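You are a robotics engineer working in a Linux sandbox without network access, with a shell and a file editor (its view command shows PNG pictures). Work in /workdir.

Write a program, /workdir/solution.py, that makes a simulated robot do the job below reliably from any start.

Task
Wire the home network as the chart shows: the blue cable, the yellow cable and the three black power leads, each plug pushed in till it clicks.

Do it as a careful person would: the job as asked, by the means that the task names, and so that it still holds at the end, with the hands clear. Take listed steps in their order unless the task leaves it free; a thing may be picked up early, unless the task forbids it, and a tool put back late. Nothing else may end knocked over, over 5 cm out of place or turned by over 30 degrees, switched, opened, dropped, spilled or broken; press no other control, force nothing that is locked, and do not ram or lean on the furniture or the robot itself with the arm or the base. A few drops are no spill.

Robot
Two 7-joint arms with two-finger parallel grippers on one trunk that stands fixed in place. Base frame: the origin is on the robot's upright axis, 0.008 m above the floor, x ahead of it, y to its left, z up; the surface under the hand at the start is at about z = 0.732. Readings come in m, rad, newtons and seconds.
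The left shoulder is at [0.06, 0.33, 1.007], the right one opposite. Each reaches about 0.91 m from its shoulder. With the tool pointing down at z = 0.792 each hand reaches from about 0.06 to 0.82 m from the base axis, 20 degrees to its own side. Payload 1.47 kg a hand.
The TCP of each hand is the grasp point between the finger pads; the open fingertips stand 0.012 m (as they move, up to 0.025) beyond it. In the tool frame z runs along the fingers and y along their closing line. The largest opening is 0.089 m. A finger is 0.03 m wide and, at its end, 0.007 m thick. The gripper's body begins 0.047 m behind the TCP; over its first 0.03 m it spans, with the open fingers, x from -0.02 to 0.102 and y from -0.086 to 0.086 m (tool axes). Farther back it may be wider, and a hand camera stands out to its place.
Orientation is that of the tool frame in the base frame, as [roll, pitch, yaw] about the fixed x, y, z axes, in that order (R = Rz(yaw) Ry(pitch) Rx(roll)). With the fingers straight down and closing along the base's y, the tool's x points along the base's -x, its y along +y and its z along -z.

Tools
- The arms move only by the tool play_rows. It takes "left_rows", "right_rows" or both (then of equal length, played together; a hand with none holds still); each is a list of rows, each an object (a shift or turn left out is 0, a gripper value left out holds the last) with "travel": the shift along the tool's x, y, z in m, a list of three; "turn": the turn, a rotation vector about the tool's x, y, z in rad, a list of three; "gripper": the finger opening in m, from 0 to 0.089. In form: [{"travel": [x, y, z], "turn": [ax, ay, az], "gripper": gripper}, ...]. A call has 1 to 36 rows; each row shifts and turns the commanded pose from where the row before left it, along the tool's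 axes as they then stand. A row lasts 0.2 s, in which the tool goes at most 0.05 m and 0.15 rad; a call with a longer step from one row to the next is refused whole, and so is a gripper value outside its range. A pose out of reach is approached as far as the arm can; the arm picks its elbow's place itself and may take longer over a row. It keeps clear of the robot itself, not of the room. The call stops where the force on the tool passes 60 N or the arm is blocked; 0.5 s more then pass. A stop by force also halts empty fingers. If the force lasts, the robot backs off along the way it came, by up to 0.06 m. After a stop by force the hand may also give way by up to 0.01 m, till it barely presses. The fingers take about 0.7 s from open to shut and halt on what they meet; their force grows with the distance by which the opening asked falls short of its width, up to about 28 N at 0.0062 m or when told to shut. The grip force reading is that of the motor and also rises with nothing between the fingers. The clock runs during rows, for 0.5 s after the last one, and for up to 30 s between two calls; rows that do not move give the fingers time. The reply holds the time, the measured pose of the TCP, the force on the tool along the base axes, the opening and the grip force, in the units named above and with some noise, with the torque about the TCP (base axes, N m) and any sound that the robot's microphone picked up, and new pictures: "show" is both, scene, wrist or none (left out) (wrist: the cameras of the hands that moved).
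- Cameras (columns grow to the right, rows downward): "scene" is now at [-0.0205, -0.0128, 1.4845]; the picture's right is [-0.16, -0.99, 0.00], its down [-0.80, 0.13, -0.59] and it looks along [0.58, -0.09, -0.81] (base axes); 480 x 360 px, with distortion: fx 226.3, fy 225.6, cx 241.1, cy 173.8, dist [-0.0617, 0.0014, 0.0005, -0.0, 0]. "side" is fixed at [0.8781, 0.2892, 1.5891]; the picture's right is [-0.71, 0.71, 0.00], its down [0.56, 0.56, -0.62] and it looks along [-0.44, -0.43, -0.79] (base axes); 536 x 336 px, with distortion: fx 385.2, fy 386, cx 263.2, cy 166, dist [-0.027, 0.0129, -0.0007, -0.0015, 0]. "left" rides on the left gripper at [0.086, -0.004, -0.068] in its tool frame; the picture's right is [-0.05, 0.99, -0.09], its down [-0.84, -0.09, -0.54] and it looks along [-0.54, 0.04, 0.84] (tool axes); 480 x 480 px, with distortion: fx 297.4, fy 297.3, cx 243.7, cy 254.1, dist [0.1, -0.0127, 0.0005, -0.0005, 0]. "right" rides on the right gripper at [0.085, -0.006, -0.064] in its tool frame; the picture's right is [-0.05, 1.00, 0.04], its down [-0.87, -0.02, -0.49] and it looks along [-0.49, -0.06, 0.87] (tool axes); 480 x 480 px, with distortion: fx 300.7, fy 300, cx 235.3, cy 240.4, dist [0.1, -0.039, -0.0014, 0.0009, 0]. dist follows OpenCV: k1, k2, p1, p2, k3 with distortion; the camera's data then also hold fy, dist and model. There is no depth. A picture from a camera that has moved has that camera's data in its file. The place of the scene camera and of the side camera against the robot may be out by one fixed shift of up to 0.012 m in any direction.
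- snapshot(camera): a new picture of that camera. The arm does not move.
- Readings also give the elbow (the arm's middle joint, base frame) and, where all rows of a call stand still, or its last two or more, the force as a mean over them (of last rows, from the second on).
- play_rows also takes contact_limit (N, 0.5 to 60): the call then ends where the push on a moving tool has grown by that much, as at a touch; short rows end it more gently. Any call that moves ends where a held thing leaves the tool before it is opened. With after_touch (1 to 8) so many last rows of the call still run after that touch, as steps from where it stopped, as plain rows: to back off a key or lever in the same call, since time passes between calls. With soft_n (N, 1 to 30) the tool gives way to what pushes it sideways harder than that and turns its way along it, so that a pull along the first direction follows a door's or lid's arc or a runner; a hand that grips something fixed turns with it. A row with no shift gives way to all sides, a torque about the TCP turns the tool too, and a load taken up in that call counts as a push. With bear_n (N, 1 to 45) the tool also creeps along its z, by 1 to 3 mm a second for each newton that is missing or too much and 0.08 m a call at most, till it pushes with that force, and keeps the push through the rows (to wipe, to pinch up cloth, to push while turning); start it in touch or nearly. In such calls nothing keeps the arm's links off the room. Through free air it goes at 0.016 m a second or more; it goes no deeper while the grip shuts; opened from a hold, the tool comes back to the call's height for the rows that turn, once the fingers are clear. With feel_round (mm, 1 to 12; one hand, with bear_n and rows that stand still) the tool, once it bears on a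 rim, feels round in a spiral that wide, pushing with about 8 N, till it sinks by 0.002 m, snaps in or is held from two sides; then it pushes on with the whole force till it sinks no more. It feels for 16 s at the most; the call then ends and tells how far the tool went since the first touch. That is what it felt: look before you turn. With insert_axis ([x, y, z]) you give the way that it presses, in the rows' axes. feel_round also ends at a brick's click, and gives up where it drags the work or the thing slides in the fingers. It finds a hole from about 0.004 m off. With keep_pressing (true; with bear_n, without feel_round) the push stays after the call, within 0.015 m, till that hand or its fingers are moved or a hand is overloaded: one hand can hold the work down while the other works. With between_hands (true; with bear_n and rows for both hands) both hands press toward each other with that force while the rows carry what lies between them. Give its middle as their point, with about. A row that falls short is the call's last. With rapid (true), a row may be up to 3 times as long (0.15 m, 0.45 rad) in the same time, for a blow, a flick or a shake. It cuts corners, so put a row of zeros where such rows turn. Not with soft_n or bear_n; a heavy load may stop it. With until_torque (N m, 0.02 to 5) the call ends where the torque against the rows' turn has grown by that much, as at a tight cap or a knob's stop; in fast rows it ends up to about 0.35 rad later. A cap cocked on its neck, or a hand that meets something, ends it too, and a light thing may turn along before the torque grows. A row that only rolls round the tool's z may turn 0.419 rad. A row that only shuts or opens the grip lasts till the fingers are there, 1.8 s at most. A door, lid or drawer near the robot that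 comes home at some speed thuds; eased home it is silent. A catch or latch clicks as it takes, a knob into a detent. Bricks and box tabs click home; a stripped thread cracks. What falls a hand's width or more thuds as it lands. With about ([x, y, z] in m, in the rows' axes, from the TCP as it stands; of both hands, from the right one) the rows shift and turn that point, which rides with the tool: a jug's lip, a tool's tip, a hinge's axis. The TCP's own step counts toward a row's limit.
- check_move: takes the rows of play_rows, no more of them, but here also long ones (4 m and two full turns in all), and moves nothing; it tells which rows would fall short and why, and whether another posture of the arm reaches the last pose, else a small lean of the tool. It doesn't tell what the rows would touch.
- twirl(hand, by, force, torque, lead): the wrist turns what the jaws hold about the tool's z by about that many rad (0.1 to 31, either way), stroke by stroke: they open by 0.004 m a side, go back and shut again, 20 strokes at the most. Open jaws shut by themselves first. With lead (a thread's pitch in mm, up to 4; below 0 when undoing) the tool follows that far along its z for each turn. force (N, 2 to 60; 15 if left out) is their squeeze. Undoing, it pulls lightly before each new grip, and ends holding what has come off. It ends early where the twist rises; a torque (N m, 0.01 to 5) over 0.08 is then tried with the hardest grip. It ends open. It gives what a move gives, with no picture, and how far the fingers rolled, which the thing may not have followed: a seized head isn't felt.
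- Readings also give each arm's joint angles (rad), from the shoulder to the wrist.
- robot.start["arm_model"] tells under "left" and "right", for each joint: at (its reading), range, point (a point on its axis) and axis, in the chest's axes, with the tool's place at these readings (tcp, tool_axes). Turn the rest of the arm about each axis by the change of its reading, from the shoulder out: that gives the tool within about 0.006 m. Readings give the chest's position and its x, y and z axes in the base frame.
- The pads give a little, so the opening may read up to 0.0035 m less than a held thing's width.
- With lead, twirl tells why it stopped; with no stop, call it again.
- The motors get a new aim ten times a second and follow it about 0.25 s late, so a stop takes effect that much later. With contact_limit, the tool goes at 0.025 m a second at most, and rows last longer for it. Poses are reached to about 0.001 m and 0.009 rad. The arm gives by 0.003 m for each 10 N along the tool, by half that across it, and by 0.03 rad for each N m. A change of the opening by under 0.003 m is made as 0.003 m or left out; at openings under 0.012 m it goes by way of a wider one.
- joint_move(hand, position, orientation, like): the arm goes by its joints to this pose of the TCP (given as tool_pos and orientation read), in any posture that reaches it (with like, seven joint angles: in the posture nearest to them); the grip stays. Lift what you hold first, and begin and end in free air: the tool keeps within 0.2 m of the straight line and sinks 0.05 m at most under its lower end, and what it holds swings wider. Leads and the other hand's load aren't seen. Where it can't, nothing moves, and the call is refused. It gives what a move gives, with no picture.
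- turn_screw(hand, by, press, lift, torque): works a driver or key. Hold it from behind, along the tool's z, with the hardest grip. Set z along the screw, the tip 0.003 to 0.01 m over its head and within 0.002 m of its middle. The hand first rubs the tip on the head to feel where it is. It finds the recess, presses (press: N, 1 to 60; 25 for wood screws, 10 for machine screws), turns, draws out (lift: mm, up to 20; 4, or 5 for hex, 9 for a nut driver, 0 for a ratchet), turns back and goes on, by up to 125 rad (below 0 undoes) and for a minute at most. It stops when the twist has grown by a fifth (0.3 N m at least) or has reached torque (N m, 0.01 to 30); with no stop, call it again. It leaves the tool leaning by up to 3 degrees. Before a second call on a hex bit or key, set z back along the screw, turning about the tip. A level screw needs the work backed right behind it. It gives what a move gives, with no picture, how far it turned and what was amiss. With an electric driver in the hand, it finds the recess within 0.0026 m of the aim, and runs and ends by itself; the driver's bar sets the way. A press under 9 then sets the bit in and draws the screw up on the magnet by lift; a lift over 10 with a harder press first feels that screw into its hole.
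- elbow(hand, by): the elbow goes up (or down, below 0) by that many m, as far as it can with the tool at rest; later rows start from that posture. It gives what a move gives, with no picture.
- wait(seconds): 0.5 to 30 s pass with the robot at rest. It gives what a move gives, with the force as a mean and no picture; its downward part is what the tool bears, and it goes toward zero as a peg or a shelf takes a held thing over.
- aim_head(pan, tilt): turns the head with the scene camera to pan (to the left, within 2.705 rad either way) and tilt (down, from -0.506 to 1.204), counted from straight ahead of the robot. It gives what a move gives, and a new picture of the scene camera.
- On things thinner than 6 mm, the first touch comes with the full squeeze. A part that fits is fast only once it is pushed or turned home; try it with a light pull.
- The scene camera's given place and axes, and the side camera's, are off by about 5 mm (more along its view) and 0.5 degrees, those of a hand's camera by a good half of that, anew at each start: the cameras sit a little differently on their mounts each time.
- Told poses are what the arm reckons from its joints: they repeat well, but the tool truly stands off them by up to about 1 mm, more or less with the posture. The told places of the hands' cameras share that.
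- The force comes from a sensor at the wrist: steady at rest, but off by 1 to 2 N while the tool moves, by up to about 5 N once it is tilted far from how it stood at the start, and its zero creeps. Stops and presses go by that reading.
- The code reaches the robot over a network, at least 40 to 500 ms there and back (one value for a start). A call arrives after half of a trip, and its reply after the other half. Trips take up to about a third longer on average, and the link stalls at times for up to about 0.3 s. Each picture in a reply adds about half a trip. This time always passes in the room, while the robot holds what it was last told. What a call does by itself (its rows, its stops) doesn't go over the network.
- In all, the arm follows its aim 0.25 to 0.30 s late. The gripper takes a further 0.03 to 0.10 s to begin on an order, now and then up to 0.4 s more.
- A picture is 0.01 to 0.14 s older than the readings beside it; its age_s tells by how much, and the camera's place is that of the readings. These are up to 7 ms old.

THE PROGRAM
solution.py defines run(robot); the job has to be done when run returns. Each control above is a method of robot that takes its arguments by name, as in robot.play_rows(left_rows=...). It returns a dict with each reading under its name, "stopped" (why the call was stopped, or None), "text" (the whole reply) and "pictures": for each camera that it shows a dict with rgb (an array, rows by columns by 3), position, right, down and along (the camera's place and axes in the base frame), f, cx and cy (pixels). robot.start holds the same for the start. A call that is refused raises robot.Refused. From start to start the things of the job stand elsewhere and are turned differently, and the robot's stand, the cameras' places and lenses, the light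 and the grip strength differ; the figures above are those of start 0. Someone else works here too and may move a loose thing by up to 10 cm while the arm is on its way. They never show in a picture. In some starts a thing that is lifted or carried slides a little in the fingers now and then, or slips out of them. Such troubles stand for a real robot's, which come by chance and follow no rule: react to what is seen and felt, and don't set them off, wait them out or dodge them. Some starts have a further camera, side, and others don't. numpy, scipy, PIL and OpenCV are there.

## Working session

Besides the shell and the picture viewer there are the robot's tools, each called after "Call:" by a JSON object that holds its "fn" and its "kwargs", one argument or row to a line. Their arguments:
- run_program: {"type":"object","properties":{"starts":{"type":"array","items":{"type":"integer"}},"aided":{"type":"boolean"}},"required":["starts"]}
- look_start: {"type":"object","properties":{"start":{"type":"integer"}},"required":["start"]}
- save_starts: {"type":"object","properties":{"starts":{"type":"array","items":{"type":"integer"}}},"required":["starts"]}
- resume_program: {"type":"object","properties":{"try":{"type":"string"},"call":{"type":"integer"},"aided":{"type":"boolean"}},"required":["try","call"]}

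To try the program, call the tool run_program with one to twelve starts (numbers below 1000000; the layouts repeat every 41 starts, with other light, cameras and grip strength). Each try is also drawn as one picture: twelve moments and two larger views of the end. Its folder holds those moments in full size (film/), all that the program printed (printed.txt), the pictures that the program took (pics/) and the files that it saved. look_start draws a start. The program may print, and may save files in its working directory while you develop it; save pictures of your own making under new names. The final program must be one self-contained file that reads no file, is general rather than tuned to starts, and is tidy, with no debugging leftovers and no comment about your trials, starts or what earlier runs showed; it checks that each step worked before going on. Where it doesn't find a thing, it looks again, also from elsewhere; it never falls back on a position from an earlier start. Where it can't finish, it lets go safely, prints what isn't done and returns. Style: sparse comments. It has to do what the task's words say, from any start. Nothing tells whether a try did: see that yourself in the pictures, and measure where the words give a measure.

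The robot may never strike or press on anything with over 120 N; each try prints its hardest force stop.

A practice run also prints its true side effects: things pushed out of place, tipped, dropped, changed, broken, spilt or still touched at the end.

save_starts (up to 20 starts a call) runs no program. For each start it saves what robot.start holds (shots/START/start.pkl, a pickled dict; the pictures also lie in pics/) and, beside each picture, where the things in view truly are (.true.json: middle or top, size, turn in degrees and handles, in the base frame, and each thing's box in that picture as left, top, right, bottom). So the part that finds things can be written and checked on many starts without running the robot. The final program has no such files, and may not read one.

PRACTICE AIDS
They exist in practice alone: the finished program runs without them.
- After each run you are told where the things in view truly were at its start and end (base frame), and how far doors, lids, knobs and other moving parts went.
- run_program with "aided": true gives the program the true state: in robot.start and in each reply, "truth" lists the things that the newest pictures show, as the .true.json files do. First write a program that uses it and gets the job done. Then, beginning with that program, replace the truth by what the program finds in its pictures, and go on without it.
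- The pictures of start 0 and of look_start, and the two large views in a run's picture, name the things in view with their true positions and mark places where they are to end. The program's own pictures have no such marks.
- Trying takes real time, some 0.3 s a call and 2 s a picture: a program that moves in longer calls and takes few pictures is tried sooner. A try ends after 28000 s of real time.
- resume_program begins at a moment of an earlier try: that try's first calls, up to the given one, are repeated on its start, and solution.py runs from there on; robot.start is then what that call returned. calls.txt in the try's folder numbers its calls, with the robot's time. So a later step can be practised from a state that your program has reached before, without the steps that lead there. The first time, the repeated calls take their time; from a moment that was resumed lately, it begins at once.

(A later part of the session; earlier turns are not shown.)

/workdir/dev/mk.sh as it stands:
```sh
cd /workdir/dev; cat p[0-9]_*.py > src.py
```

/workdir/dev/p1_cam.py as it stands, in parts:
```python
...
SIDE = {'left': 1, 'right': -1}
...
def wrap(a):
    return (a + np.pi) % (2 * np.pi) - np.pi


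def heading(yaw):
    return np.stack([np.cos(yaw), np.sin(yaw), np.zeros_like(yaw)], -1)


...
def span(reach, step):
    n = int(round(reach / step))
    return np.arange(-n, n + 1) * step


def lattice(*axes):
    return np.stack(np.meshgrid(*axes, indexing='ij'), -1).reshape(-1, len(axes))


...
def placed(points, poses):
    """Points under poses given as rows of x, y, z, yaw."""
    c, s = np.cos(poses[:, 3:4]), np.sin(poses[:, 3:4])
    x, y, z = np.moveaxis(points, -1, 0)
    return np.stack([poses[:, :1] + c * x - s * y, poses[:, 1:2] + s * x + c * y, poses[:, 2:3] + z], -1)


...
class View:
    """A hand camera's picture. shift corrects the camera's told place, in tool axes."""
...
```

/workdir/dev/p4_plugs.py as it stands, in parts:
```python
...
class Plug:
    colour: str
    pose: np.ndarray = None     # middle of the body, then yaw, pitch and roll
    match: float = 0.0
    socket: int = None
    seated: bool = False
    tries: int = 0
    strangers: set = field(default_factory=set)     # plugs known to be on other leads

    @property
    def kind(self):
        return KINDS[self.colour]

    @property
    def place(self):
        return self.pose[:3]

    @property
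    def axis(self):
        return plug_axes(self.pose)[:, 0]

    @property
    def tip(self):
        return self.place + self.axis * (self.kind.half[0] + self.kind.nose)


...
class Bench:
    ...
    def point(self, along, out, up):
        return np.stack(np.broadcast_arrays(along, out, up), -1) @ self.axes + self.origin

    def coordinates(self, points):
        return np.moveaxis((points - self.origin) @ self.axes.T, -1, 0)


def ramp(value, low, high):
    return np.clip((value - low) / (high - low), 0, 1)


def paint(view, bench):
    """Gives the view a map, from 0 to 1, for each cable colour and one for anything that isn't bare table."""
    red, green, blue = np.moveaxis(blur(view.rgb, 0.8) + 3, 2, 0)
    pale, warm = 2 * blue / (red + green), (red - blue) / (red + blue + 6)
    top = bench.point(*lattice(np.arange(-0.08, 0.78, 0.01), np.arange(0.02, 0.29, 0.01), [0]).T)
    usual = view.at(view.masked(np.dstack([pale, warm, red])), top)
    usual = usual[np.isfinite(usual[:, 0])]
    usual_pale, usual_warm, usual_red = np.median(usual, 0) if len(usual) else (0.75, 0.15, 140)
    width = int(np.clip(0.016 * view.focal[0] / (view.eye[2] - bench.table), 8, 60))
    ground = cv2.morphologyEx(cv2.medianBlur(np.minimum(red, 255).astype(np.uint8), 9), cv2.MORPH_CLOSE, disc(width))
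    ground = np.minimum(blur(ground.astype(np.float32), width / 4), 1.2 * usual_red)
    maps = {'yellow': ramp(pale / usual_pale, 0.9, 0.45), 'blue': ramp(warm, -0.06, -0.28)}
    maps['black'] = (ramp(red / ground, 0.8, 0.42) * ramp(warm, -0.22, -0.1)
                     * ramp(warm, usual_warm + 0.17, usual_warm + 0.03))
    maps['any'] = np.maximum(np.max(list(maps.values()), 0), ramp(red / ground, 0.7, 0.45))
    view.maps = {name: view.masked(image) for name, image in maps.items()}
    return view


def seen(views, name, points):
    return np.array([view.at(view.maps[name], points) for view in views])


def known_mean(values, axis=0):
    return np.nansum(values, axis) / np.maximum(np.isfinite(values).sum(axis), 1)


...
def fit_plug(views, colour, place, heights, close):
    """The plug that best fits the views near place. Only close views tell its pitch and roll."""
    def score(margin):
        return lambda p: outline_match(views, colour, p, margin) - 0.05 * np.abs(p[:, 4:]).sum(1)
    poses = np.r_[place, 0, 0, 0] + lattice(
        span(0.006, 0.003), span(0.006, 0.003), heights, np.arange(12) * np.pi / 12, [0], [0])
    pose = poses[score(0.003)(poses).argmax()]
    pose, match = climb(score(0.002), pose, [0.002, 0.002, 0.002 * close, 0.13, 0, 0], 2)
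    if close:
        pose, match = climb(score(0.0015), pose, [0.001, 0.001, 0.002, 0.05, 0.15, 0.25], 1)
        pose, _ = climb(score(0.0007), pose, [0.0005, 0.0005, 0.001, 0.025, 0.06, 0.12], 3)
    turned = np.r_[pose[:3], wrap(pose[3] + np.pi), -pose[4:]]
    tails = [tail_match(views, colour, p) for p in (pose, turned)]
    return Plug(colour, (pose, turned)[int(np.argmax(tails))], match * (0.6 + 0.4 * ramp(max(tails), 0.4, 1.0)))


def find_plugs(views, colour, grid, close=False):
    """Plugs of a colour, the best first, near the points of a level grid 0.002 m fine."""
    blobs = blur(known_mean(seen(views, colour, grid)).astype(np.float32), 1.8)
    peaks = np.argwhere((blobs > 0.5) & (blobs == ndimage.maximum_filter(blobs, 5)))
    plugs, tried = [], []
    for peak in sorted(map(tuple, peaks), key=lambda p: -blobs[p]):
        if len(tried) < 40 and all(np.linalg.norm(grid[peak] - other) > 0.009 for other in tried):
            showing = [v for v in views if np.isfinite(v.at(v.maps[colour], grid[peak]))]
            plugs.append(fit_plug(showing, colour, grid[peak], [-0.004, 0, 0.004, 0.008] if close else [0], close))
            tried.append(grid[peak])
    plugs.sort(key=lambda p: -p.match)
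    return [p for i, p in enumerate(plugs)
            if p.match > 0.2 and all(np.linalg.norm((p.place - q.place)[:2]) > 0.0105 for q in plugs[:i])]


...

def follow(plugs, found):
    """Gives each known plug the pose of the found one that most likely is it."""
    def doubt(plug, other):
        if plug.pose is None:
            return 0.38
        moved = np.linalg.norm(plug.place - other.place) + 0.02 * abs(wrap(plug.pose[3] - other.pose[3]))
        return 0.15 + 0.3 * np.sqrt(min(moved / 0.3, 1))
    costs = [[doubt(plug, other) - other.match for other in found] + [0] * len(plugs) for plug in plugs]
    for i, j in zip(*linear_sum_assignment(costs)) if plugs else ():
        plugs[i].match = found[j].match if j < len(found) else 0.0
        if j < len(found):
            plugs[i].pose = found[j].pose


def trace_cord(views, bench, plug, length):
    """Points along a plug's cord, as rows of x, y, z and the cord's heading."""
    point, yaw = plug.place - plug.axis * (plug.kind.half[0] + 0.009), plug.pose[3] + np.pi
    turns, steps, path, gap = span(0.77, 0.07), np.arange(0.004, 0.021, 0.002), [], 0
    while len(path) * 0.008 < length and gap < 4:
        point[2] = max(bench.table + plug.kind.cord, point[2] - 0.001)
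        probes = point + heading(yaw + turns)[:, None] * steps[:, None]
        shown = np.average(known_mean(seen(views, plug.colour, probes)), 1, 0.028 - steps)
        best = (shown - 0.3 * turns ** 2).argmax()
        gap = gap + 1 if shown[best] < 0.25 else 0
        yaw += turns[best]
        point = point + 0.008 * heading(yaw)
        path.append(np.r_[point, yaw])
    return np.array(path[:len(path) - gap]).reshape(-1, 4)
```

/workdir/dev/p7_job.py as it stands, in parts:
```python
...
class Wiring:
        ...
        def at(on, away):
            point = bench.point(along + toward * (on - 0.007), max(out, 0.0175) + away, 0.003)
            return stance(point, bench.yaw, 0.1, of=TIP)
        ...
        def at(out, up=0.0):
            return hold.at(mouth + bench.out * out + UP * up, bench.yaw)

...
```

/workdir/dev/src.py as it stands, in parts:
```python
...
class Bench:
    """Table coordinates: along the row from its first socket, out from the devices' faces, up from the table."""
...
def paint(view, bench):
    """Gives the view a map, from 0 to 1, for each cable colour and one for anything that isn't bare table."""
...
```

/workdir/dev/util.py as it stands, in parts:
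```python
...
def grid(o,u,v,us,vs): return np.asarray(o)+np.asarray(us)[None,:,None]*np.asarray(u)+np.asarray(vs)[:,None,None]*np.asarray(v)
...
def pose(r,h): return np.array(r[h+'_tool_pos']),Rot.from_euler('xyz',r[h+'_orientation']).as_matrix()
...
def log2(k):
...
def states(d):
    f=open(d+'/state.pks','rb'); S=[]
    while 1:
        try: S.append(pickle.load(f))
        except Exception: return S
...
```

View /workdir/v/a.png

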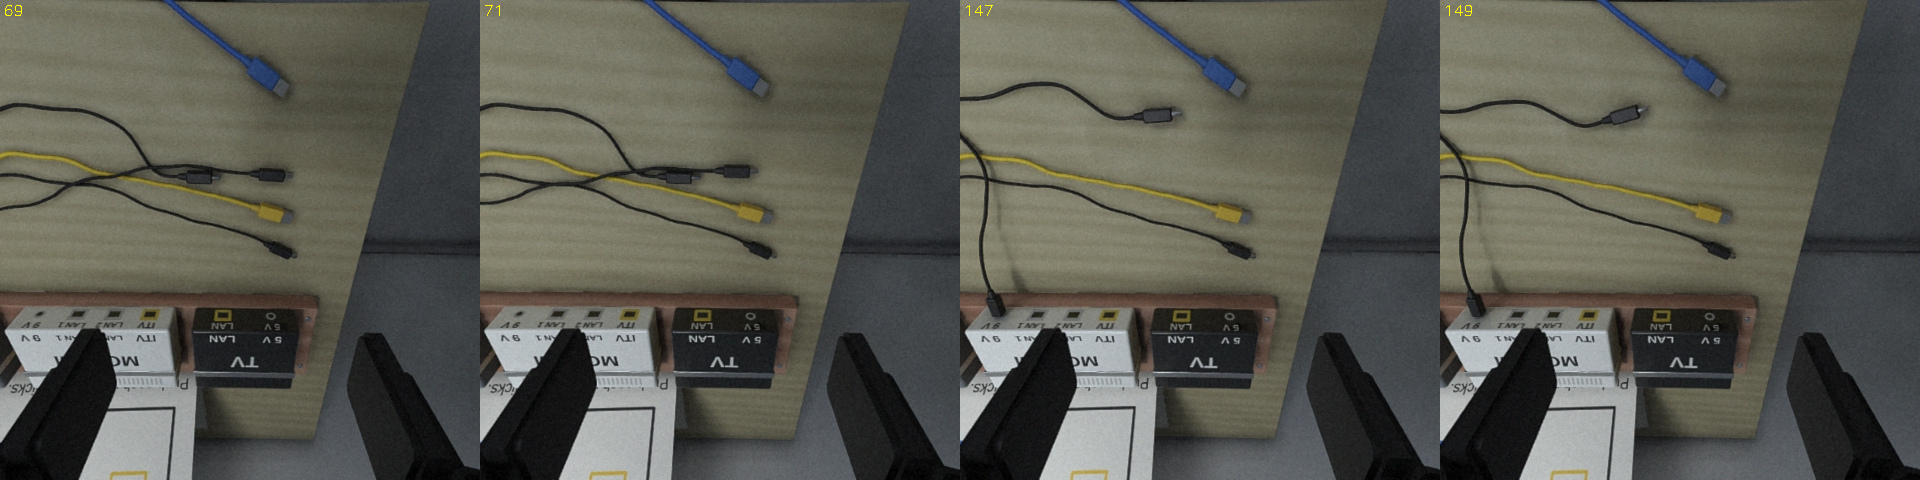

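```bash
cd /workdir/dev && cp p7_job.py old_job1.txt && cat t_plug.py && python3 - <<'E'
s=open('p4_plugs.py').read()
s=s.replace("""    colour: str
    pose: np.ndarray = None     # middle of the body, then yaw, pitch and roll
    match: float = 0.0
    socket: int = None
    seated: bool = False
    tries: int = 0
    strangers: set = field(default_factory=set)     # plugs known to be on other leads
""","""    colour: str
    pose: np.ndarray = None     # middle of the body, then yaw, pitch and roll
    match: float = 0.0          # 0 while it isn't seen
    end: str = None             # which end of its cable it was at first
    socket: int = None
    seated: bool = False
    tries: int = 0
    shifts: int = 0
""")
s=s.replace("""    def coordinates(self, points):""","""    def grid(self, first, last, near, far, up):
        return self.point(np.arange(first, last, 0.002), np.arange(near, far, 0.002)[:, None], up)

    def coordinates(self, points):""")
s=s.replace("""    maps = {'yellow': ramp(pale / usual_pale, 0.9, 0.45), 'blue': ramp(warm, -0.06, -0.28)}
    maps['black'] = (ramp(red / ground, 0.8, 0.42) * ramp(warm, -0.22, -0.1)""","""    tint = cv2.medianBlur((128 + 127 * warm).astype(np.uint8), 4 * width + 1) / 127 - 128 / 127
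    glint = np.clip(tint - warm, 0, 0.15)
    maps = {'yellow': ramp(pale / usual_pale, 0.9, 0.45), 'blue': ramp(warm, -0.06, -0.28)}
    maps['black'] = (ramp(red / ground - glint, 0.78, 0.4) * ramp(warm, -0.22, -0.1)""")
s=s.replace("""    return Plug(colour, (pose, turned)[int(np.argmax(tails))], match * (0.6 + 0.4 * ramp(max(tails), 0.4, 1.0)))
""","""    beyond = placed(lattice(np.arange(0.03, 0.05, 0.003), span(0.004, 0.002), [0]), np.array([pose, turned]))
    stripe = known_mean(seen(views, colour, beyond)).mean(1).max()
    match *= (0.6 + 0.4 * ramp(max(tails), 0.4, 1.0)) * (1 - 0.6 * ramp(stripe, 0.75, 0.9) * (match < 0.5))
    return Plug(colour, (pose, turned)[int(np.argmax(tails))], match)
""")
s=s.replace("""        if len(tried) < 40 and all(np.linalg.norm(grid[peak] - other) > 0.009 for other in tried):
            showing = [v for v in views if np.isfinite(v.at(v.maps[colour], grid[peak]))]
""","""        showing = [v for v in views if np.isfinite(v.at(v.maps[colour], grid[peak]))] if len(tried) < 40 else []
        if showing and all(np.linalg.norm(grid[peak] - other) > 0.009 for other in tried):
""")
a=s.index('def follow('); b=s.index('def trace_cord')
s=s[:a]+'''def follow(plugs, found, within=1.0):
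    """Gives each known plug the pose of the found one that most likely is it. Returns pairs that may be mixed up."""
    def doubt(plug, other):
        if plug.pose is None:
            return 0.36 - 0.02 * SIDE[plug.end] * other.place[1]
        distance = np.linalg.norm(plug.place - other.place)
        change = distance + 0.02 * abs(wrap(plug.pose[3] - other.pose[3]))
        return 0.12 + 0.06 * np.log1p(change / 0.003) + (distance > within)
    costs = np.array([[doubt(plug, other) - other.match for other in found] + [0] * len(plugs) for plug in plugs])
    chosen = linear_sum_assignment(costs)[1]
    for plug, j in zip(plugs, chosen):
        plug.pose, plug.match = (found[j].pose, found[j].match) if j < len(found) else (plug.pose, 0.0)
    own = costs[:, chosen]
    return [(plugs[i], plugs[j]) for i, j in itertools.combinations(range(len(plugs)), 2)
            if plugs[i].end == plugs[j].end and own[i, j] + own[j, i] - own[i, i] - own[j, j] < 0.06]


'''+s[b:]+'''

def fit_cord(views, bench, colour, spot):
    """The piece of cord near a traced spot (x, y, z, heading), which may hang above the table; and its match."""
    side, up, turn = lattice(span(0.007, 0.0005), np.arange(0.002, 0.025, 0.002), span(0.3, 0.1)).T
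    poses = np.c_[spot[:2] + side[:, None] * heading(spot[3] + np.pi / 2)[:2], bench.table + up, spot[3] + turn]
    shown = known_mean(seen(views, colour, placed(lattice(span(0.014, 0.002), span(0.001, 0.001), [0]), poses))).mean(1)
    best = (shown - 15 * np.abs(side) - 3 * up).argmax()
    return poses[best], shown[best]
'''
open('p4_plugs.py','w').write(s)
E
sh mk.sh; python3 t_plug.py 2>&1 | tail -45 | cut -c1-200
```

```text
from util import *
from src import *
import time
np.set_printoptions(precision=2,suppress=True,linewidth=200)
ims=[];E=[]
for n in D10:
    row,tz,T,ch,sv,cl,L=data10(n); B=Bench(row,tz); t0=time.time()
    for v in sv: paint(v,B)
    G=B.point(np.arange(-.13,.83,.002)[None],np.arange(.004,.34,.002)[:,None],.007)
    ims.append((np.dstack([known_mean(seen(sv,c,G)) for c in ('black','yellow','blue')])*255).astype(np.uint8))
    o=[]
    for c in KINDS:
        for p in find_plugs(sv,c,G):
            t=min(T,key=lambda t:np.linalg.norm(t['centre']-p.place)); e=np.linalg.norm(t['centre']-p.place); a=abs(wrap(np.radians(t['yaw']+90)-p.pose[3]))
            o.append('%s%.2f%s'%(c[2],p.match,'X' if e>.008 else 'F' if a>.3 else ''))
    print(n,*o,round(time.time()-t0,1)); t0=time.time()
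    for t,vs in zip(T,cl):
        for v in vs: paint(v,B)
        c=t['name'].split()[0]; s,d,h=B.coordinates(np.array(t['centre']))
        P=find_plugs(vs,c,B.point(s+span(.016,.002)[None],d+span(.016,.002)[:,None],h),True)
        if not P: print('none',t);continue
        p=P[0]; a=heading(np.radians(t['yaw']+90)); dd=p.place-(t['centre']-a*.0015*(c!='black'))
        e=np.r_[dd@a*1000,np.cross(a,dd)[2]*1000,dd[2]*1000,np.degrees([wrap(p.pose[3]-np.radians(t['yaw']+90)),p.pose[4]-np.radians(90-t['tilt']),p.pose[5]]),p.match]; E.append(e)
        if (np.abs(e[:6])>[2,2,2,4,6,15]).any() or p.match<.6: print('  ',c,vs[0].hand,e,round(d,3))
    print('   t',round(time.time()-t0,1))
E=np.array(E);print(E.mean(0),E.std(0))
save('a',tile(ims,2),2)
1 a0.91 a0.91 a0.82 a0.75 a0.74 a0.69 a0.34X a0.34X a0.33X a0.33X a0.32X a0.32X a0.31X a0.27X a0.25X a0.24X a0.24X a0.22X a0.22X a0.20X l0.92 l0.83 u0.92 0.6
   blue left [-0.27 -0.37  1.    0.01  5.02 17.76  0.66] -0.036
   black left [ 0.02 -1.08  0.75 -3.02 -3.44  0.    0.55] 0.047
   t 1.8
3 a0.88 a0.87 a0.87 a0.81 a0.75 a0.71 a0.46X a0.37X a0.35X a0.34X a0.34X a0.33X a0.29X a0.28X a0.24X a0.22X a0.21X a0.21X a0.21X a0.21X l0.83 l0.61 u0.98 u0.87 0.4
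   blue right [-0.03  0.89 -2.    0.43  3.44 -5.16  0.78] 0.277
   yellow right [-1.44  0.63 -0.25  1.06 -6.16  1.72  0.67] 0.213
   t 1.6
5 a0.87 a0.85 a0.83 a0.79 a0.76 a0.76 a0.39X a0.35X a0.34X a0.33X a0.23X a0.22X a0.22X a0.22X a0.21X a0.20X a0.20X a0.20X l0.91 l0.88 u0.99 u0.91 0.5
   blue left [ -0.44  -2.18  -3.25   0.64   1.72 -12.03   0.82] 0.262
   yellow right [-0.94  0.94 -2.    0.   -0.86 -1.72  0.92] 0.209
   blue right [-0.68  1.14 -2.75 -0.48 -0.   10.31  0.9 ] 0.249
   t 1.8
6 a0.89 a0.81 a0.80 a0.73 a0.69 a0.43F a0.37X a0.36X a0.36X a0.34X a0.33X a0.30X a0.28X a0.26X a0.24X a0.24X a0.22X a0.21X a0.20X l0.74 l0.66 u0.99 u0.72 0.4
   blue right [-1.09  0.52 -3.    0.08 -0.   -5.16  0.7 ] 0.235
   black right [-0.18  1.1  -1.75  0.81 -7.16  6.88  0.82] 0.033
   t 2.0
19 a0.85 a0.81 a0.80 a0.76 a0.69 a0.63 a0.38X a0.24X a0.22X a0.21X a0.20X a0.20X l0.90 l0.77 u0.92 u0.87 0.4
   yellow right [-2.16  0.84 -2.25 -0.72  6.02 -0.    0.81] 0.165
   blue right [-0.24  2.73 -4.75  1.08 -2.58 18.91  0.72] 0.288
   t 1.7
24 a0.92 a0.89 a0.80 a0.79 a0.69 a0.63 a0.43X a0.27X a0.22X a0.22X a0.22X a0.21X a0.21X a0.21X a0.21X a0.21X l0.86 l0.81 u0.99 u0.90 0.5
   black left [-2.33 -0.12 -0.5  -0.72 -3.44  1.72  0.73] 0.175
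   blue left [-2.38 -0.94 -0.25 -0.44 -5.16  0.    0.94] 0.217
   black left [-1.48 -1.31 -0.75 -1.95 -9.02 -5.73  0.86] 0.016
   blue right [-0.41  1.03 -3.   -0.08  2.58  8.59  0.85] 0.262
   t 1.6
32 a0.85 a0.75 a0.72 a0.70 a0.60 a0.54 a0.24X a0.24X a0.21X a0.21X a0.21X l0.90 l0.83 u0.98 u0.84 0.4
   blue left [ -0.16  -0.4   -2.5   -1.31  -3.44 -10.31   0.9 ] 0.18
   black left [-0.04 -0.35 -1.25 -0.93  6.02 -1.72  0.7 ] 0.08
   yellow right [-1.42 -0.09 -2.   -1.72  1.72 -0.    0.81] 0.224
   blue right [-0.39  0.47 -3.25  0.42 -0.86 13.75  0.78] 0.251
   t 1.7
40 a0.90 a0.90 a0.87 a0.78 a0.73 a0.66 a0.37X a0.27X a0.21X a0.21X a0.21X a0.21X a0.21X a0.21X a0.20X l0.96 l0.90 u0.91 u0.65 0.4
   yellow left [ -1.13  -0.29  -1.    -0.44 -39.63   1.72   0.85] 0.274
   black right [-0.9   2.06 -0.5   0.65 -0.86 -1.72  0.79] 0.273
   blue right [ 0.23  2.48 -2.   -0.28 -0.   -5.16  0.81] 0.195
   t 1.7
[-0.44 -0.02 -1.15 -0.21 -0.98  0.21  0.77] [0.72 0.98 0.94 1.05 5.33 5.37 0.08]
```

```bash
cd /workdir/dev && cat >> util.py <<'E'
def surveys(d):
    """(state, bench, views) for each step of a run"""
    from src import View,Bench,paint
    L=log2(d)
    for st in states(d):
        idx=[i for i in range(st[0]+1) if 'survey' in L[i][0] and L[i][2]['pictures']]
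        k=len(idx)-1
        while k and idx[k]-idx[k-1]<4 and idx[-1]-idx[k-1]<8: k-=1
        b=Bench(st[1],st[2])
        yield st,b,(lambda st=st,b=b,ii=idx[k:]:[paint(View(L[i][2],h,st[5][h]),b) for i in ii for h in L[i][2]['pictures']])
E
python3 - <<'E'
from util import *; from src import *
for n in (0,2,4,34,35):
    out={True:[],False:[]}; last=None
    for st,b,V in surveys('/workdir/runs/011_start%d'%n):
        seated={p['socket'] for p in st[-1] if p['seated']}
        if seated==last: continue
        last=seated; views=V()
        for c,*ss in st[4]:
            for s in ss:
                pts=st[3][s]+np.arange(.016,.033,.002)[:,None]*b.out
                near=sorted(views,key=lambda v:abs((v.eye-pts[0])@b.along))[:4]
                out[s in seated].append((round(float(known_mean(seen(near,c,pts)).mean()),2),s,st[0]))
    print(n,'seated',sorted(out[True])[:6],'\n   empty',sorted(out[False])[-4:])
E
```

```text
0 seated [(0.6, 6, 392), (0.6, 7, 265), (0.6, 7, 411), (0.61, 7, 158), (0.64, 7, 139), (0.64, 7, 392)] 
   empty [(0.88, 1, 265), (0.89, 1, 392), (0.89, 1, 411), (0.9, 1, 24)]
2 seated [(0.82, 0, 194), (0.82, 0, 359), (0.83, 0, 536), (0.84, 0, 126), (0.85, 0, 519), (0.85, 6, 177)] 
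   empty [(0.6, 1, 81), (0.6, 1, 100), (0.6, 1, 194), (0.6, 2, 536)]
4 seated [(0.72, 6, 441), (0.73, 6, 284), (0.75, 6, 460), (0.76, 6, 265), (0.79, 6, 228), (0.79, 6, 305)] 
   empty [(0.25, 1, 28), (0.25, 1, 73), (0.25, 1, 265), (0.26, 1, 92)]
34 seated [(0.69, 0, 243), (0.7, 0, 278), (0.75, 0, 469), (0.76, 0, 297), (0.79, 7, 524), (0.83, 0, 505)] 
   empty [(0.07, 1, 243), (0.08, 1, 297), (0.09, 1, 278), (0.09, 1, 469)]
35 seated [(0.0, 5, 462), (0.01, 5, 498), (0.66, 6, 141), (0.67, 6, 225), (0.68, 0, 180), (0.69, 0, 161)] 
   empty [(0.37, 1, 161), (0.37, 1, 225), (0.38, 1, 180), (0.4, 1, 34)]
```

```bash
cd /workdir/dev && ls && cat p1_cam.py && cat p4_plugs.py
```

```text
base.py
build.sh
crop.py
mk.sh
old_arms.py
old_job1.txt
old_src.py
p1_cam.py
p2_row.py
p3_chart.py
p4_plugs.py
p5_arms.py
p6_plan.py
p7_job.py
rows.pkl
src.py
sv.py
t0.py
t_chart.py
t_dev.py
t_fing.py
t_plug.py
t_row.py
t_row2.py
util.py
v.sh
wrap.py
x1.py
x2.py
x3.py
x4.py
"""Wires the home network as its chart shows."""
import itertools
from dataclasses import dataclass, field

import cv2
import numpy as np
from scipy import ndimage
from scipy.optimize import least_squares, linear_sum_assignment
from scipy.spatial.transform import Rotation

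HANDS = ('left', 'right')
SIDE = {'left': 1, 'right': -1}
OTHER = {'left': 'right', 'right': 'left'}
UP = np.array([0.0, 0.0, 1.0])
FINGERS_DOWN = np.diag([-1.0, 1.0, -1.0])
OPEN = 0.089


class Stuck(Exception):
    """The job can't go on."""


# ---------------------------------------------------------------- geometry

def unit(v):
    return v / (np.linalg.norm(v, axis=-1, keepdims=True) + 1e-12)


def wrap(a):
    return (a + np.pi) % (2 * np.pi) - np.pi


def heading(yaw):
    return np.stack([np.cos(yaw), np.sin(yaw), np.zeros_like(yaw)], -1)


def tool_axes(yaw, tilt=0.0, lean=0.0):
    """Fingers down, pointing by tilt toward the heading yaw and by lean to its left; the camera is behind them."""
    return Rotation.from_euler('ZXY', np.stack(np.broadcast_arrays(yaw, lean, -tilt), -1)).as_matrix() @ FINGERS_DOWN


def stance(point, yaw, tilt=0.0, lean=0.0, of=(0, 0, 0)):
    """The hand's x, y, z, yaw, tilt, lean that put the tool frame's point `of` at `point`."""
    return np.r_[point - tool_axes(yaw, tilt, lean) @ np.array(of, float), yaw, tilt, lean]


def tool_pose(reading, hand):
    return (np.array(reading[hand + '_tool_pos'], float),
            Rotation.from_euler('xyz', reading[hand + '_orientation']).as_matrix())


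def tip_reach(opening):
    return np.interp(opening, [0, 0.015, 0.026, 0.045, 0.07, OPEN], [0.0243, 0.0248, 0.0245, 0.0233, 0.0185, 0.012])


def span(reach, step):
    n = int(round(reach / step))
    return np.arange(-n, n + 1) * step


def lattice(*axes):
    return np.stack(np.meshgrid(*axes, indexing='ij'), -1).reshape(-1, len(axes))


def climb(score, start, steps, rounds):
    """Maximises score, which rates many parameter rows at once, on ever finer grids."""
    best, steps = np.array(start, float), np.array(steps, float)
    moves = lattice(*[[0, -1, 1] if s else [0] for s in steps])
    value = -np.inf
    for _ in range(rounds):
        for _ in range(6):
            values = score(best + moves * steps)
            k = int(values.argmax())
            best, value = best + moves[k] * steps, float(values[k])
            if k == 0:
                break
        steps = steps / 2
    return best, value


def placed(points, poses):
    """Points under poses given as rows of x, y, z, yaw."""
    c, s = np.cos(poses[:, 3:4]), np.sin(poses[:, 3:4])
    x, y, z = np.moveaxis(points, -1, 0)
    return np.stack([poses[:, :1] + c * x - s * y, poses[:, 1:2] + s * x + c * y, poses[:, 2:3] + z], -1)


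def disc(radius):
    r = span(np.floor(radius), 1)
    return (np.hypot(r[:, None], r[None]) <= radius).astype(np.uint8)


def blur(image, sigma):
    return cv2.GaussianBlur(image, (0, 0), sigma)


# ---------------------------------------------------------------- cameras

def read_pixels(image, uv, outside=0.0):
    uv = np.asarray(uv, np.float32)
    flat = uv.reshape(-1, 2)
    rows = np.pad(flat, ((0, -len(flat) % 1024), (0, 0))).reshape(-1, 1024, 2)
    got = cv2.remap(image, rows, None, cv2.INTER_LINEAR, borderValue=(outside,) * 4)
    return got.reshape((-1,) + image.shape[2:])[:len(flat)].reshape(uv.shape[:-1] + image.shape[2:])


class View:
    """A hand camera's picture. shift corrects the camera's told place, in tool axes."""

    def __init__(self, reading, hand, shift=(0, 0, 0)):
        picture = reading['pictures'][hand]
        self.hand = hand
        self.tcp, self.tool = tool_pose(reading, hand)
        self.opening = reading[hand + '_grip_width']
        self.rgb = np.asarray(picture['rgb'], np.float32)
        self.grey = self.rgb.mean(2)
        self.eye = np.array(picture['position'], float) + self.tool @ np.array(shift, float)
        u, _, vt = np.linalg.svd(np.array([picture[k] for k in ('right', 'down', 'along')], float))
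        self.axes = u @ vt
        self.focal = picture['f'], picture.get('fy', picture['f'])
        self.centre = picture['cx'], picture['cy']
        self.dist = [float(k) for k in picture.get('dist', np.zeros(5))]
        self.clear = self._beside_fingers()

    def pixel(self, points):
        c = (np.asarray(points) - self.eye) @ self.axes.T
        depth = np.maximum(c[..., 2], 0.002)
        x, y = c[..., 0] / depth, c[..., 1] / depth
        shrink = np.minimum(1, 1.6 / np.maximum(np.hypot(x, y), 1e-6))
        x, y = x * shrink, y * shrink
        r = x * x + y * y
        k1, k2, p1, p2, k3 = self.dist
        gain = 1 + r * (k1 + r * (k2 + r * k3))
        u = (x * gain + 2 * p1 * x * y + p2 * (r + 2 * x * x)) / shrink
        v = (y * gain + 2 * p2 * x * y + p1 * (r + 2 * y * y)) / shrink
        return np.stack([self.focal[0] * u + self.centre[0], self.focal[1] * v + self.centre[1]], -1)

    def _beside_fingers(self):
        mask = np.ones(self.grey.shape, np.uint8)
        y, z = self.opening / 2, tip_reach(self.opening)
        for side in (1, -1):
            for box in (([-0.0175, 0.0175], [y - 0.001, y + 0.010], [z - 0.04, z + 0.001]),
                        ([-0.0185, 0.0185], [y + 0.001, y + 0.017], [z - 0.04, z - 0.011]),
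                        ([-0.02, 0.02], [y - 0.004, y + 0.03], [z - 0.055, z - 0.036]),
                        ([-0.02, 0.02], [0.0, 0.09], [z - 0.085, z - 0.055])):
                corners = np.clip(self.pixel((lattice(*box) * [1, side, 1]) @ self.tool.T + self.tcp), -2e4, 2e4)
                cv2.fillConvexPoly(mask, cv2.convexHull(corners.astype(np.int32)), 0)
        return mask.astype(bool)

    def masked(self, image):
        clear = self.clear if image.ndim == 2 else self.clear[..., None]
        return np.where(clear, image, np.nan).astype(np.float32)

    def brightness(self, sigma):
        return self.masked(np.log(blur(self.grey, sigma) + 12))

    def at(self, image, points):
        return read_pixels(image, self.pixel(points), np.nan)


def finger_edges(opening):
    """Points on the fingers' outline in the tool frame, with the outline's tangents and outward directions."""
    y, z = opening / 2, tip_reach(opening)
    edges = (((-0.0152, y, z - 0.02), (-0.0152, y, z - 0.005), (-1, 0, 0), 10),
             ((-0.011, y, z - 0.0005), (0.011, y, z - 0.0005), (0, 0, 1), 14),
             ((0.015, y + 0.003, z - 0.0011), (0.015, y + 0.006, z - 0.0011), (0, 0, 1), 5),
             ((0.015, y + 0.0071, z - 0.015), (0.015, y + 0.0071, z - 0.003), (0, 1, 0), 12))
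    rows = [np.array([p, np.subtract(b, a), out]) * [1, side, 1]
            for side in (1, -1) for a, b, out, n in edges for p in np.linspace(a, b, n)]
    return np.moveaxis(np.array(rows), 1, 0)


def camera_shift(view):
    """How far the camera truly sits from its told place, going by the open fingers; and the fit's quality."""
    points, tangent, outward = finger_edges(view.opening) @ view.tool.T
    points = points + view.tcp
    uv = view.pixel(points)
    normal = unit((view.pixel(points + 0.01 * tangent) - uv)[:, ::-1] * [1, -1])
    normal *= np.sign(((view.pixel(points + 1e-4 * outward) - uv) * normal).sum(1))[:, None]
    light = np.log(blur(view.grey, 1) + 10)
    shifts = lattice(span(0.009, 0.00075), span(0.009, 0.00075), span(0.018, 0.0015)) @ view.axes
    uv = view.pixel(points - shifts[:, None])
    contrast = np.clip(read_pixels(light, uv + 2 * normal) - read_pixels(light, uv - 2 * normal), -0.5, 0.5)
    shift = shifts[contrast.mean(1).argmax()]
    across, soft = span(4, 0.25), blur(view.grey, 0.7)
    for _ in range(2):
        uv = view.pixel(points - shift)
        profile = read_pixels(soft, uv[:, None] + across[:, None] * normal[:, None])
        slope = np.maximum(np.gradient(profile, axis=1), 0) ** 3
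        found = uv + ((slope * across).sum(1) / (slope.sum(1) + 1e-9))[:, None] * normal
        weight = np.clip((profile[:, -1] - profile[:, 0]) / 30, 0, 1)
        fit = least_squares(lambda mm: ((view.pixel(points - mm / 1000) - found) * normal).sum(1) * weight,
                            shift * 1000, loss='cauchy', f_scale=0.4)
        shift = fit.x / 1000
    return shift, float(np.mean((np.abs(fit.fun) < 0.8) & (weight > 0.4)))


# ---------------------------------------------------------------- the table and the cables

@dataclass(frozen=True)
class Kind:
    half: tuple     # half the length, width and height of a plug's body
    nose: float     # length of its metal end
    relief: float   # radius of its strain relief
    cord: float     # radius of the cord
    length: float   # from plug to plug when taut


KINDS = {'black': Kind((0.014, 0.006, 0.006), 0.009, 0.0033, 0.00175, 0.563),
         'yellow': Kind((0.0145, 0.0075, 0.0065), 0.012, 0.004, 0.0025, 0.444),
         'blue': Kind((0.0145, 0.0075, 0.0065), 0.012, 0.004, 0.0025, 0.604)}


@dataclass(eq=False)
class Plug:
    colour: str
    pose: np.ndarray = None     # middle of the body, then yaw, pitch and roll
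    match: float = 0.0          # 0 while it isn't seen
    end: str = None             # which end of its cable it was at first
    socket: int = None
    seated: bool = False
    tries: int = 0
    shifts: int = 0

    @property
    def kind(self):
        return KINDS[self.colour]

    @property
    def place(self):
        return self.pose[:3]

    @property
    def axis(self):
        return plug_axes(self.pose)[:, 0]

    @property
    def tip(self):
        return self.place + self.axis * (self.kind.half[0] + self.kind.nose)


def plug_axes(poses):
    return Rotation.from_euler('ZYX', poses[..., 3:] * [1, -1, 1]).as_matrix()


class Bench:
    """Table coordinates: along the row from its first socket, out from the devices' faces, up from the table."""

    def __init__(self, row, table):
        self.row, self.yaw, self.table = row, row[3], table
        self.origin = np.r_[row[:2], table]
        self.along, self.out = heading(self.yaw - np.pi / 2), -heading(self.yaw)
        self.axes = np.array([self.along, self.out, UP])

    def point(self, along, out, up):
        return np.stack(np.broadcast_arrays(along, out, up), -1) @ self.axes + self.origin

    def grid(self, first, last, near, far, up):
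        return self.point(np.arange(first, last, 0.002), np.arange(near, far, 0.002)[:, None], up)

    def coordinates(self, points):
        return np.moveaxis((points - self.origin) @ self.axes.T, -1, 0)


def ramp(value, low, high):
    return np.clip((value - low) / (high - low), 0, 1)


def paint(view, bench):
    """Gives the view a map, from 0 to 1, for each cable colour and one for anything that isn't bare table."""
    red, green, blue = np.moveaxis(blur(view.rgb, 0.8) + 3, 2, 0)
    pale, warm = 2 * blue / (red + green), (red - blue) / (red + blue + 6)
    top = bench.point(*lattice(np.arange(-0.08, 0.78, 0.01), np.arange(0.02, 0.29, 0.01), [0]).T)
    usual = view.at(view.masked(np.dstack([pale, warm, red])), top)
    usual = usual[np.isfinite(usual[:, 0])]
    usual_pale, usual_warm, usual_red = np.median(usual, 0) if len(usual) else (0.75, 0.15, 140)
    width = int(np.clip(0.016 * view.focal[0] / (view.eye[2] - bench.table), 8, 60))
    ground = cv2.morphologyEx(cv2.medianBlur(np.minimum(red, 255).astype(np.uint8), 9), cv2.MORPH_CLOSE, disc(width))
    ground = np.minimum(blur(ground.astype(np.float32), width / 4), 1.2 * usual_red)
    tint = cv2.medianBlur((128 + 127 * warm).astype(np.uint8), 4 * width + 1) / 127 - 128 / 127
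    glint = np.clip(tint - warm, 0, 0.15)
    maps = {'yellow': ramp(pale / usual_pale, 0.9, 0.45), 'blue': ramp(warm, -0.06, -0.28)}
    maps['black'] = (ramp(red / ground - glint, 0.78, 0.4) * ramp(warm, -0.22, -0.1)
                     * ramp(warm, usual_warm + 0.17, usual_warm + 0.03))
    maps['any'] = np.maximum(np.max(list(maps.values()), 0), ramp(red / ground, 0.7, 0.45))
    view.maps = {name: view.masked(image) for name, image in maps.items()}
    return view


def seen(views, name, points):
    return np.array([view.at(view.maps[name], points) for view in views])


def known_mean(values, axis=0):
    return np.nansum(values, axis) / np.maximum(np.isfinite(values).sum(axis), 1)


def occupied(views, points):
    """Low where at least one view sees the bare table through the point."""
    return np.nan_to_num(np.fmin.reduce(seen(views, 'any', points), 0), nan=0.5)


def outline_match(views, colour, poses, margin):
    """How well the outlines of a plug's body at these poses fit the views, up to about 1."""
    half, rounding = np.array(KINDS[colour].half), 0.0015
    centre, axes = poses[:, :3], np.moveaxis(plug_axes(poses), 2, 0)
    steps, fills = [], []
    for view in views:
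        points, normals = [], []
        for i, stops in enumerate((np.linspace(-0.85, 0.85, 7), (-0.7, -0.55, 0.55, 0.7), (0,))):
            normal = unit(np.cross(axes[i], centre - view.eye))
            rim = rounding * normal + sum(np.sign((normal * axes[j]).sum(1, keepdims=True))
                                          * (half[j] - rounding) * axes[j] for j in range(3) if j != i)
            points += [centre + stop * half[i] * axes[i] + side * rim for stop in stops for side in (1, -1)]
            normals += [normal, -normal] * len(stops)
        points, normals = np.array(points), np.array(normals) * margin
        inside, outside = view.at(view.maps[colour], np.array([points - normals, points + normals]))
        steps.append(inside - outside)
        fills.append(view.at(view.maps[colour], centre + span(0.01, 0.005)[:, None, None] * axes[0]))
    steps = known_mean(np.array(steps))
    sides, ends = steps[:14].mean(0), steps[14:].mean(0)
    return (sides + ends + 2 * np.minimum(sides, 1.5 * ends)) / 4 * known_mean(np.array(fills)).mean(0)


def tail_match(views, colour, pose):
    """How much the views show a strain relief and a cord behind a body at this pose."""
    kind, (ahead, left, _) = KINDS[colour], plug_axes(pose).T
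    rear = pose[:3] - ahead * kind.half[0]
    back, side = lattice(np.arange(0.004, 0.0091, 0.001), span(kind.relief * 0.7, kind.relief * 0.35)).T
    relief = known_mean(seen(views, colour, rear - back[:, None] * ahead + side[:, None] * left)).mean()
    fan = unit(span(0.6, 0.1)[:, None] * left - ahead)
    cord = rear - 0.009 * ahead + fan[:, None] * np.arange(0.003, 0.016, 0.002)[:, None]
    return relief + known_mean(seen(views, colour, cord)).mean(1).max() / 2


def fit_plug(views, colour, place, heights, close):
    """The plug that best fits the views near place. Only close views tell its pitch and roll."""
    def score(margin):
        return lambda p: outline_match(views, colour, p, margin) - 0.05 * np.abs(p[:, 4:]).sum(1)
    poses = np.r_[place, 0, 0, 0] + lattice(
        span(0.006, 0.003), span(0.006, 0.003), heights, np.arange(12) * np.pi / 12, [0], [0])
    pose = poses[score(0.003)(poses).argmax()]
    pose, match = climb(score(0.002), pose, [0.002, 0.002, 0.002 * close, 0.13, 0, 0], 2)
    if close:
        pose, match = climb(score(0.0015), pose, [0.001, 0.001, 0.002, 0.05, 0.15, 0.25], 1)
        pose, _ = climb(score(0.0007), pose, [0.0005, 0.0005, 0.001, 0.025, 0.06, 0.12], 3)
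    turned = np.r_[pose[:3], wrap(pose[3] + np.pi), -pose[4:]]
    tails = [tail_match(views, colour, p) for p in (pose, turned)]
    beyond = placed(lattice(np.arange(0.03, 0.05, 0.003), span(0.004, 0.002), [0]), np.array([pose, turned]))
    stripe = known_mean(seen(views, colour, beyond)).mean(1).max()
    match *= (0.6 + 0.4 * ramp(max(tails), 0.4, 1.0)) * (1 - 0.6 * ramp(stripe, 0.75, 0.9) * (match < 0.5))
    return Plug(colour, (pose, turned)[int(np.argmax(tails))], match)


def find_plugs(views, colour, grid, close=False):
    """Plugs of a colour, the best first, near the points of a level grid 0.002 m fine."""
    blobs = blur(known_mean(seen(views, colour, grid)).astype(np.float32), 1.8)
    peaks = np.argwhere((blobs > 0.5) & (blobs == ndimage.maximum_filter(blobs, 5)))
    plugs, tried = [], []
    for peak in sorted(map(tuple, peaks), key=lambda p: -blobs[p]):
        showing = [v for v in views if np.isfinite(v.at(v.maps[colour], grid[peak]))] if len(tried) < 40 else []
        if showing and all(np.linalg.norm(grid[peak] - other) > 0.009 for other in tried):
            plugs.append(fit_plug(showing, colour, grid[peak], [-0.004, 0, 0.004, 0.008] if close else [0], close))
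            tried.append(grid[peak])
    plugs.sort(key=lambda p: -p.match)
    return [p for i, p in enumerate(plugs)
            if p.match > 0.2 and all(np.linalg.norm((p.place - q.place)[:2]) > 0.0105 for q in plugs[:i])]


def settle(views, bench, plug):
    """Refits a plug that lies about flat on the table as lying exactly so."""
    rest = bench.table + plug.kind.half[2]
    if plug.place[2] - rest < 0.0012 and abs(plug.pose[4]) < 0.14:
        plug.pose, _ = climb(lambda poses: outline_match(views, plug.colour, poses, 0.0008),
                             np.r_[plug.pose[:2], rest, plug.pose[3], 0, 0], [0.0006, 0.0006, 0, 0.02, 0, 0], 3)
    plug.pose[2] = max(plug.pose[2], rest)


def follow(plugs, found, within=1.0):
    """Gives each known plug the pose of the found one that most likely is it. Returns pairs that may be mixed up."""
    def doubt(plug, other):
        if plug.pose is None:
            return 0.36 - 0.02 * SIDE[plug.end] * other.place[1]
        distance = np.linalg.norm(plug.place - other.place)
        change = distance + 0.02 * abs(wrap(plug.pose[3] - other.pose[3]))
        return 0.12 + 0.06 * np.log1p(change / 0.003) + (distance > within)
    costs = np.array([[doubt(plug, other) - other.match for other in found] + [0] * len(plugs) for plug in plugs])
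    chosen = linear_sum_assignment(costs)[1]
    for plug, j in zip(plugs, chosen):
        plug.pose, plug.match = (found[j].pose, found[j].match) if j < len(found) else (plug.pose, 0.0)
    own = costs[:, chosen]
    return [(plugs[i], plugs[j]) for i, j in itertools.combinations(range(len(plugs)), 2)
            if plugs[i].end == plugs[j].end and own[i, j] + own[j, i] - own[i, i] - own[j, j] < 0.06]


def trace_cord(views, bench, plug, length):
    """Points along a plug's cord, as rows of x, y, z and the cord's heading."""
    point, yaw = plug.place - plug.axis * (plug.kind.half[0] + 0.009), plug.pose[3] + np.pi
    turns, steps, path, gap = span(0.77, 0.07), np.arange(0.004, 0.021, 0.002), [], 0
    while len(path) * 0.008 < length and gap < 4:
        point[2] = max(bench.table + plug.kind.cord, point[2] - 0.001)
        probes = point + heading(yaw + turns)[:, None] * steps[:, None]
        shown = np.average(known_mean(seen(views, plug.colour, probes)), 1, 0.028 - steps)
        best = (shown - 0.3 * turns ** 2).argmax()
        gap = gap + 1 if shown[best] < 0.25 else 0
        yaw += turns[best]
        point = point + 0.008 * heading(yaw)
        path.append(np.r_[point, yaw])
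    return np.array(path[:len(path) - gap]).reshape(-1, 4)


def fit_cord(views, bench, colour, spot):
    """The piece of cord near a traced spot (x, y, z, heading), which may hang above the table; and its match."""
    side, up, turn = lattice(span(0.007, 0.0005), np.arange(0.002, 0.025, 0.002), span(0.3, 0.1)).T
    poses = np.c_[spot[:2] + side[:, None] * heading(spot[3] + np.pi / 2)[:2], bench.table + up, spot[3] + turn]
    shown = known_mean(seen(views, colour, placed(lattice(span(0.014, 0.002), span(0.001, 0.001), [0]), poses))).mean(1)
    best = (shown - 15 * np.abs(side) - 3 * up).argmax()
    return poses[best], shown[best]
```

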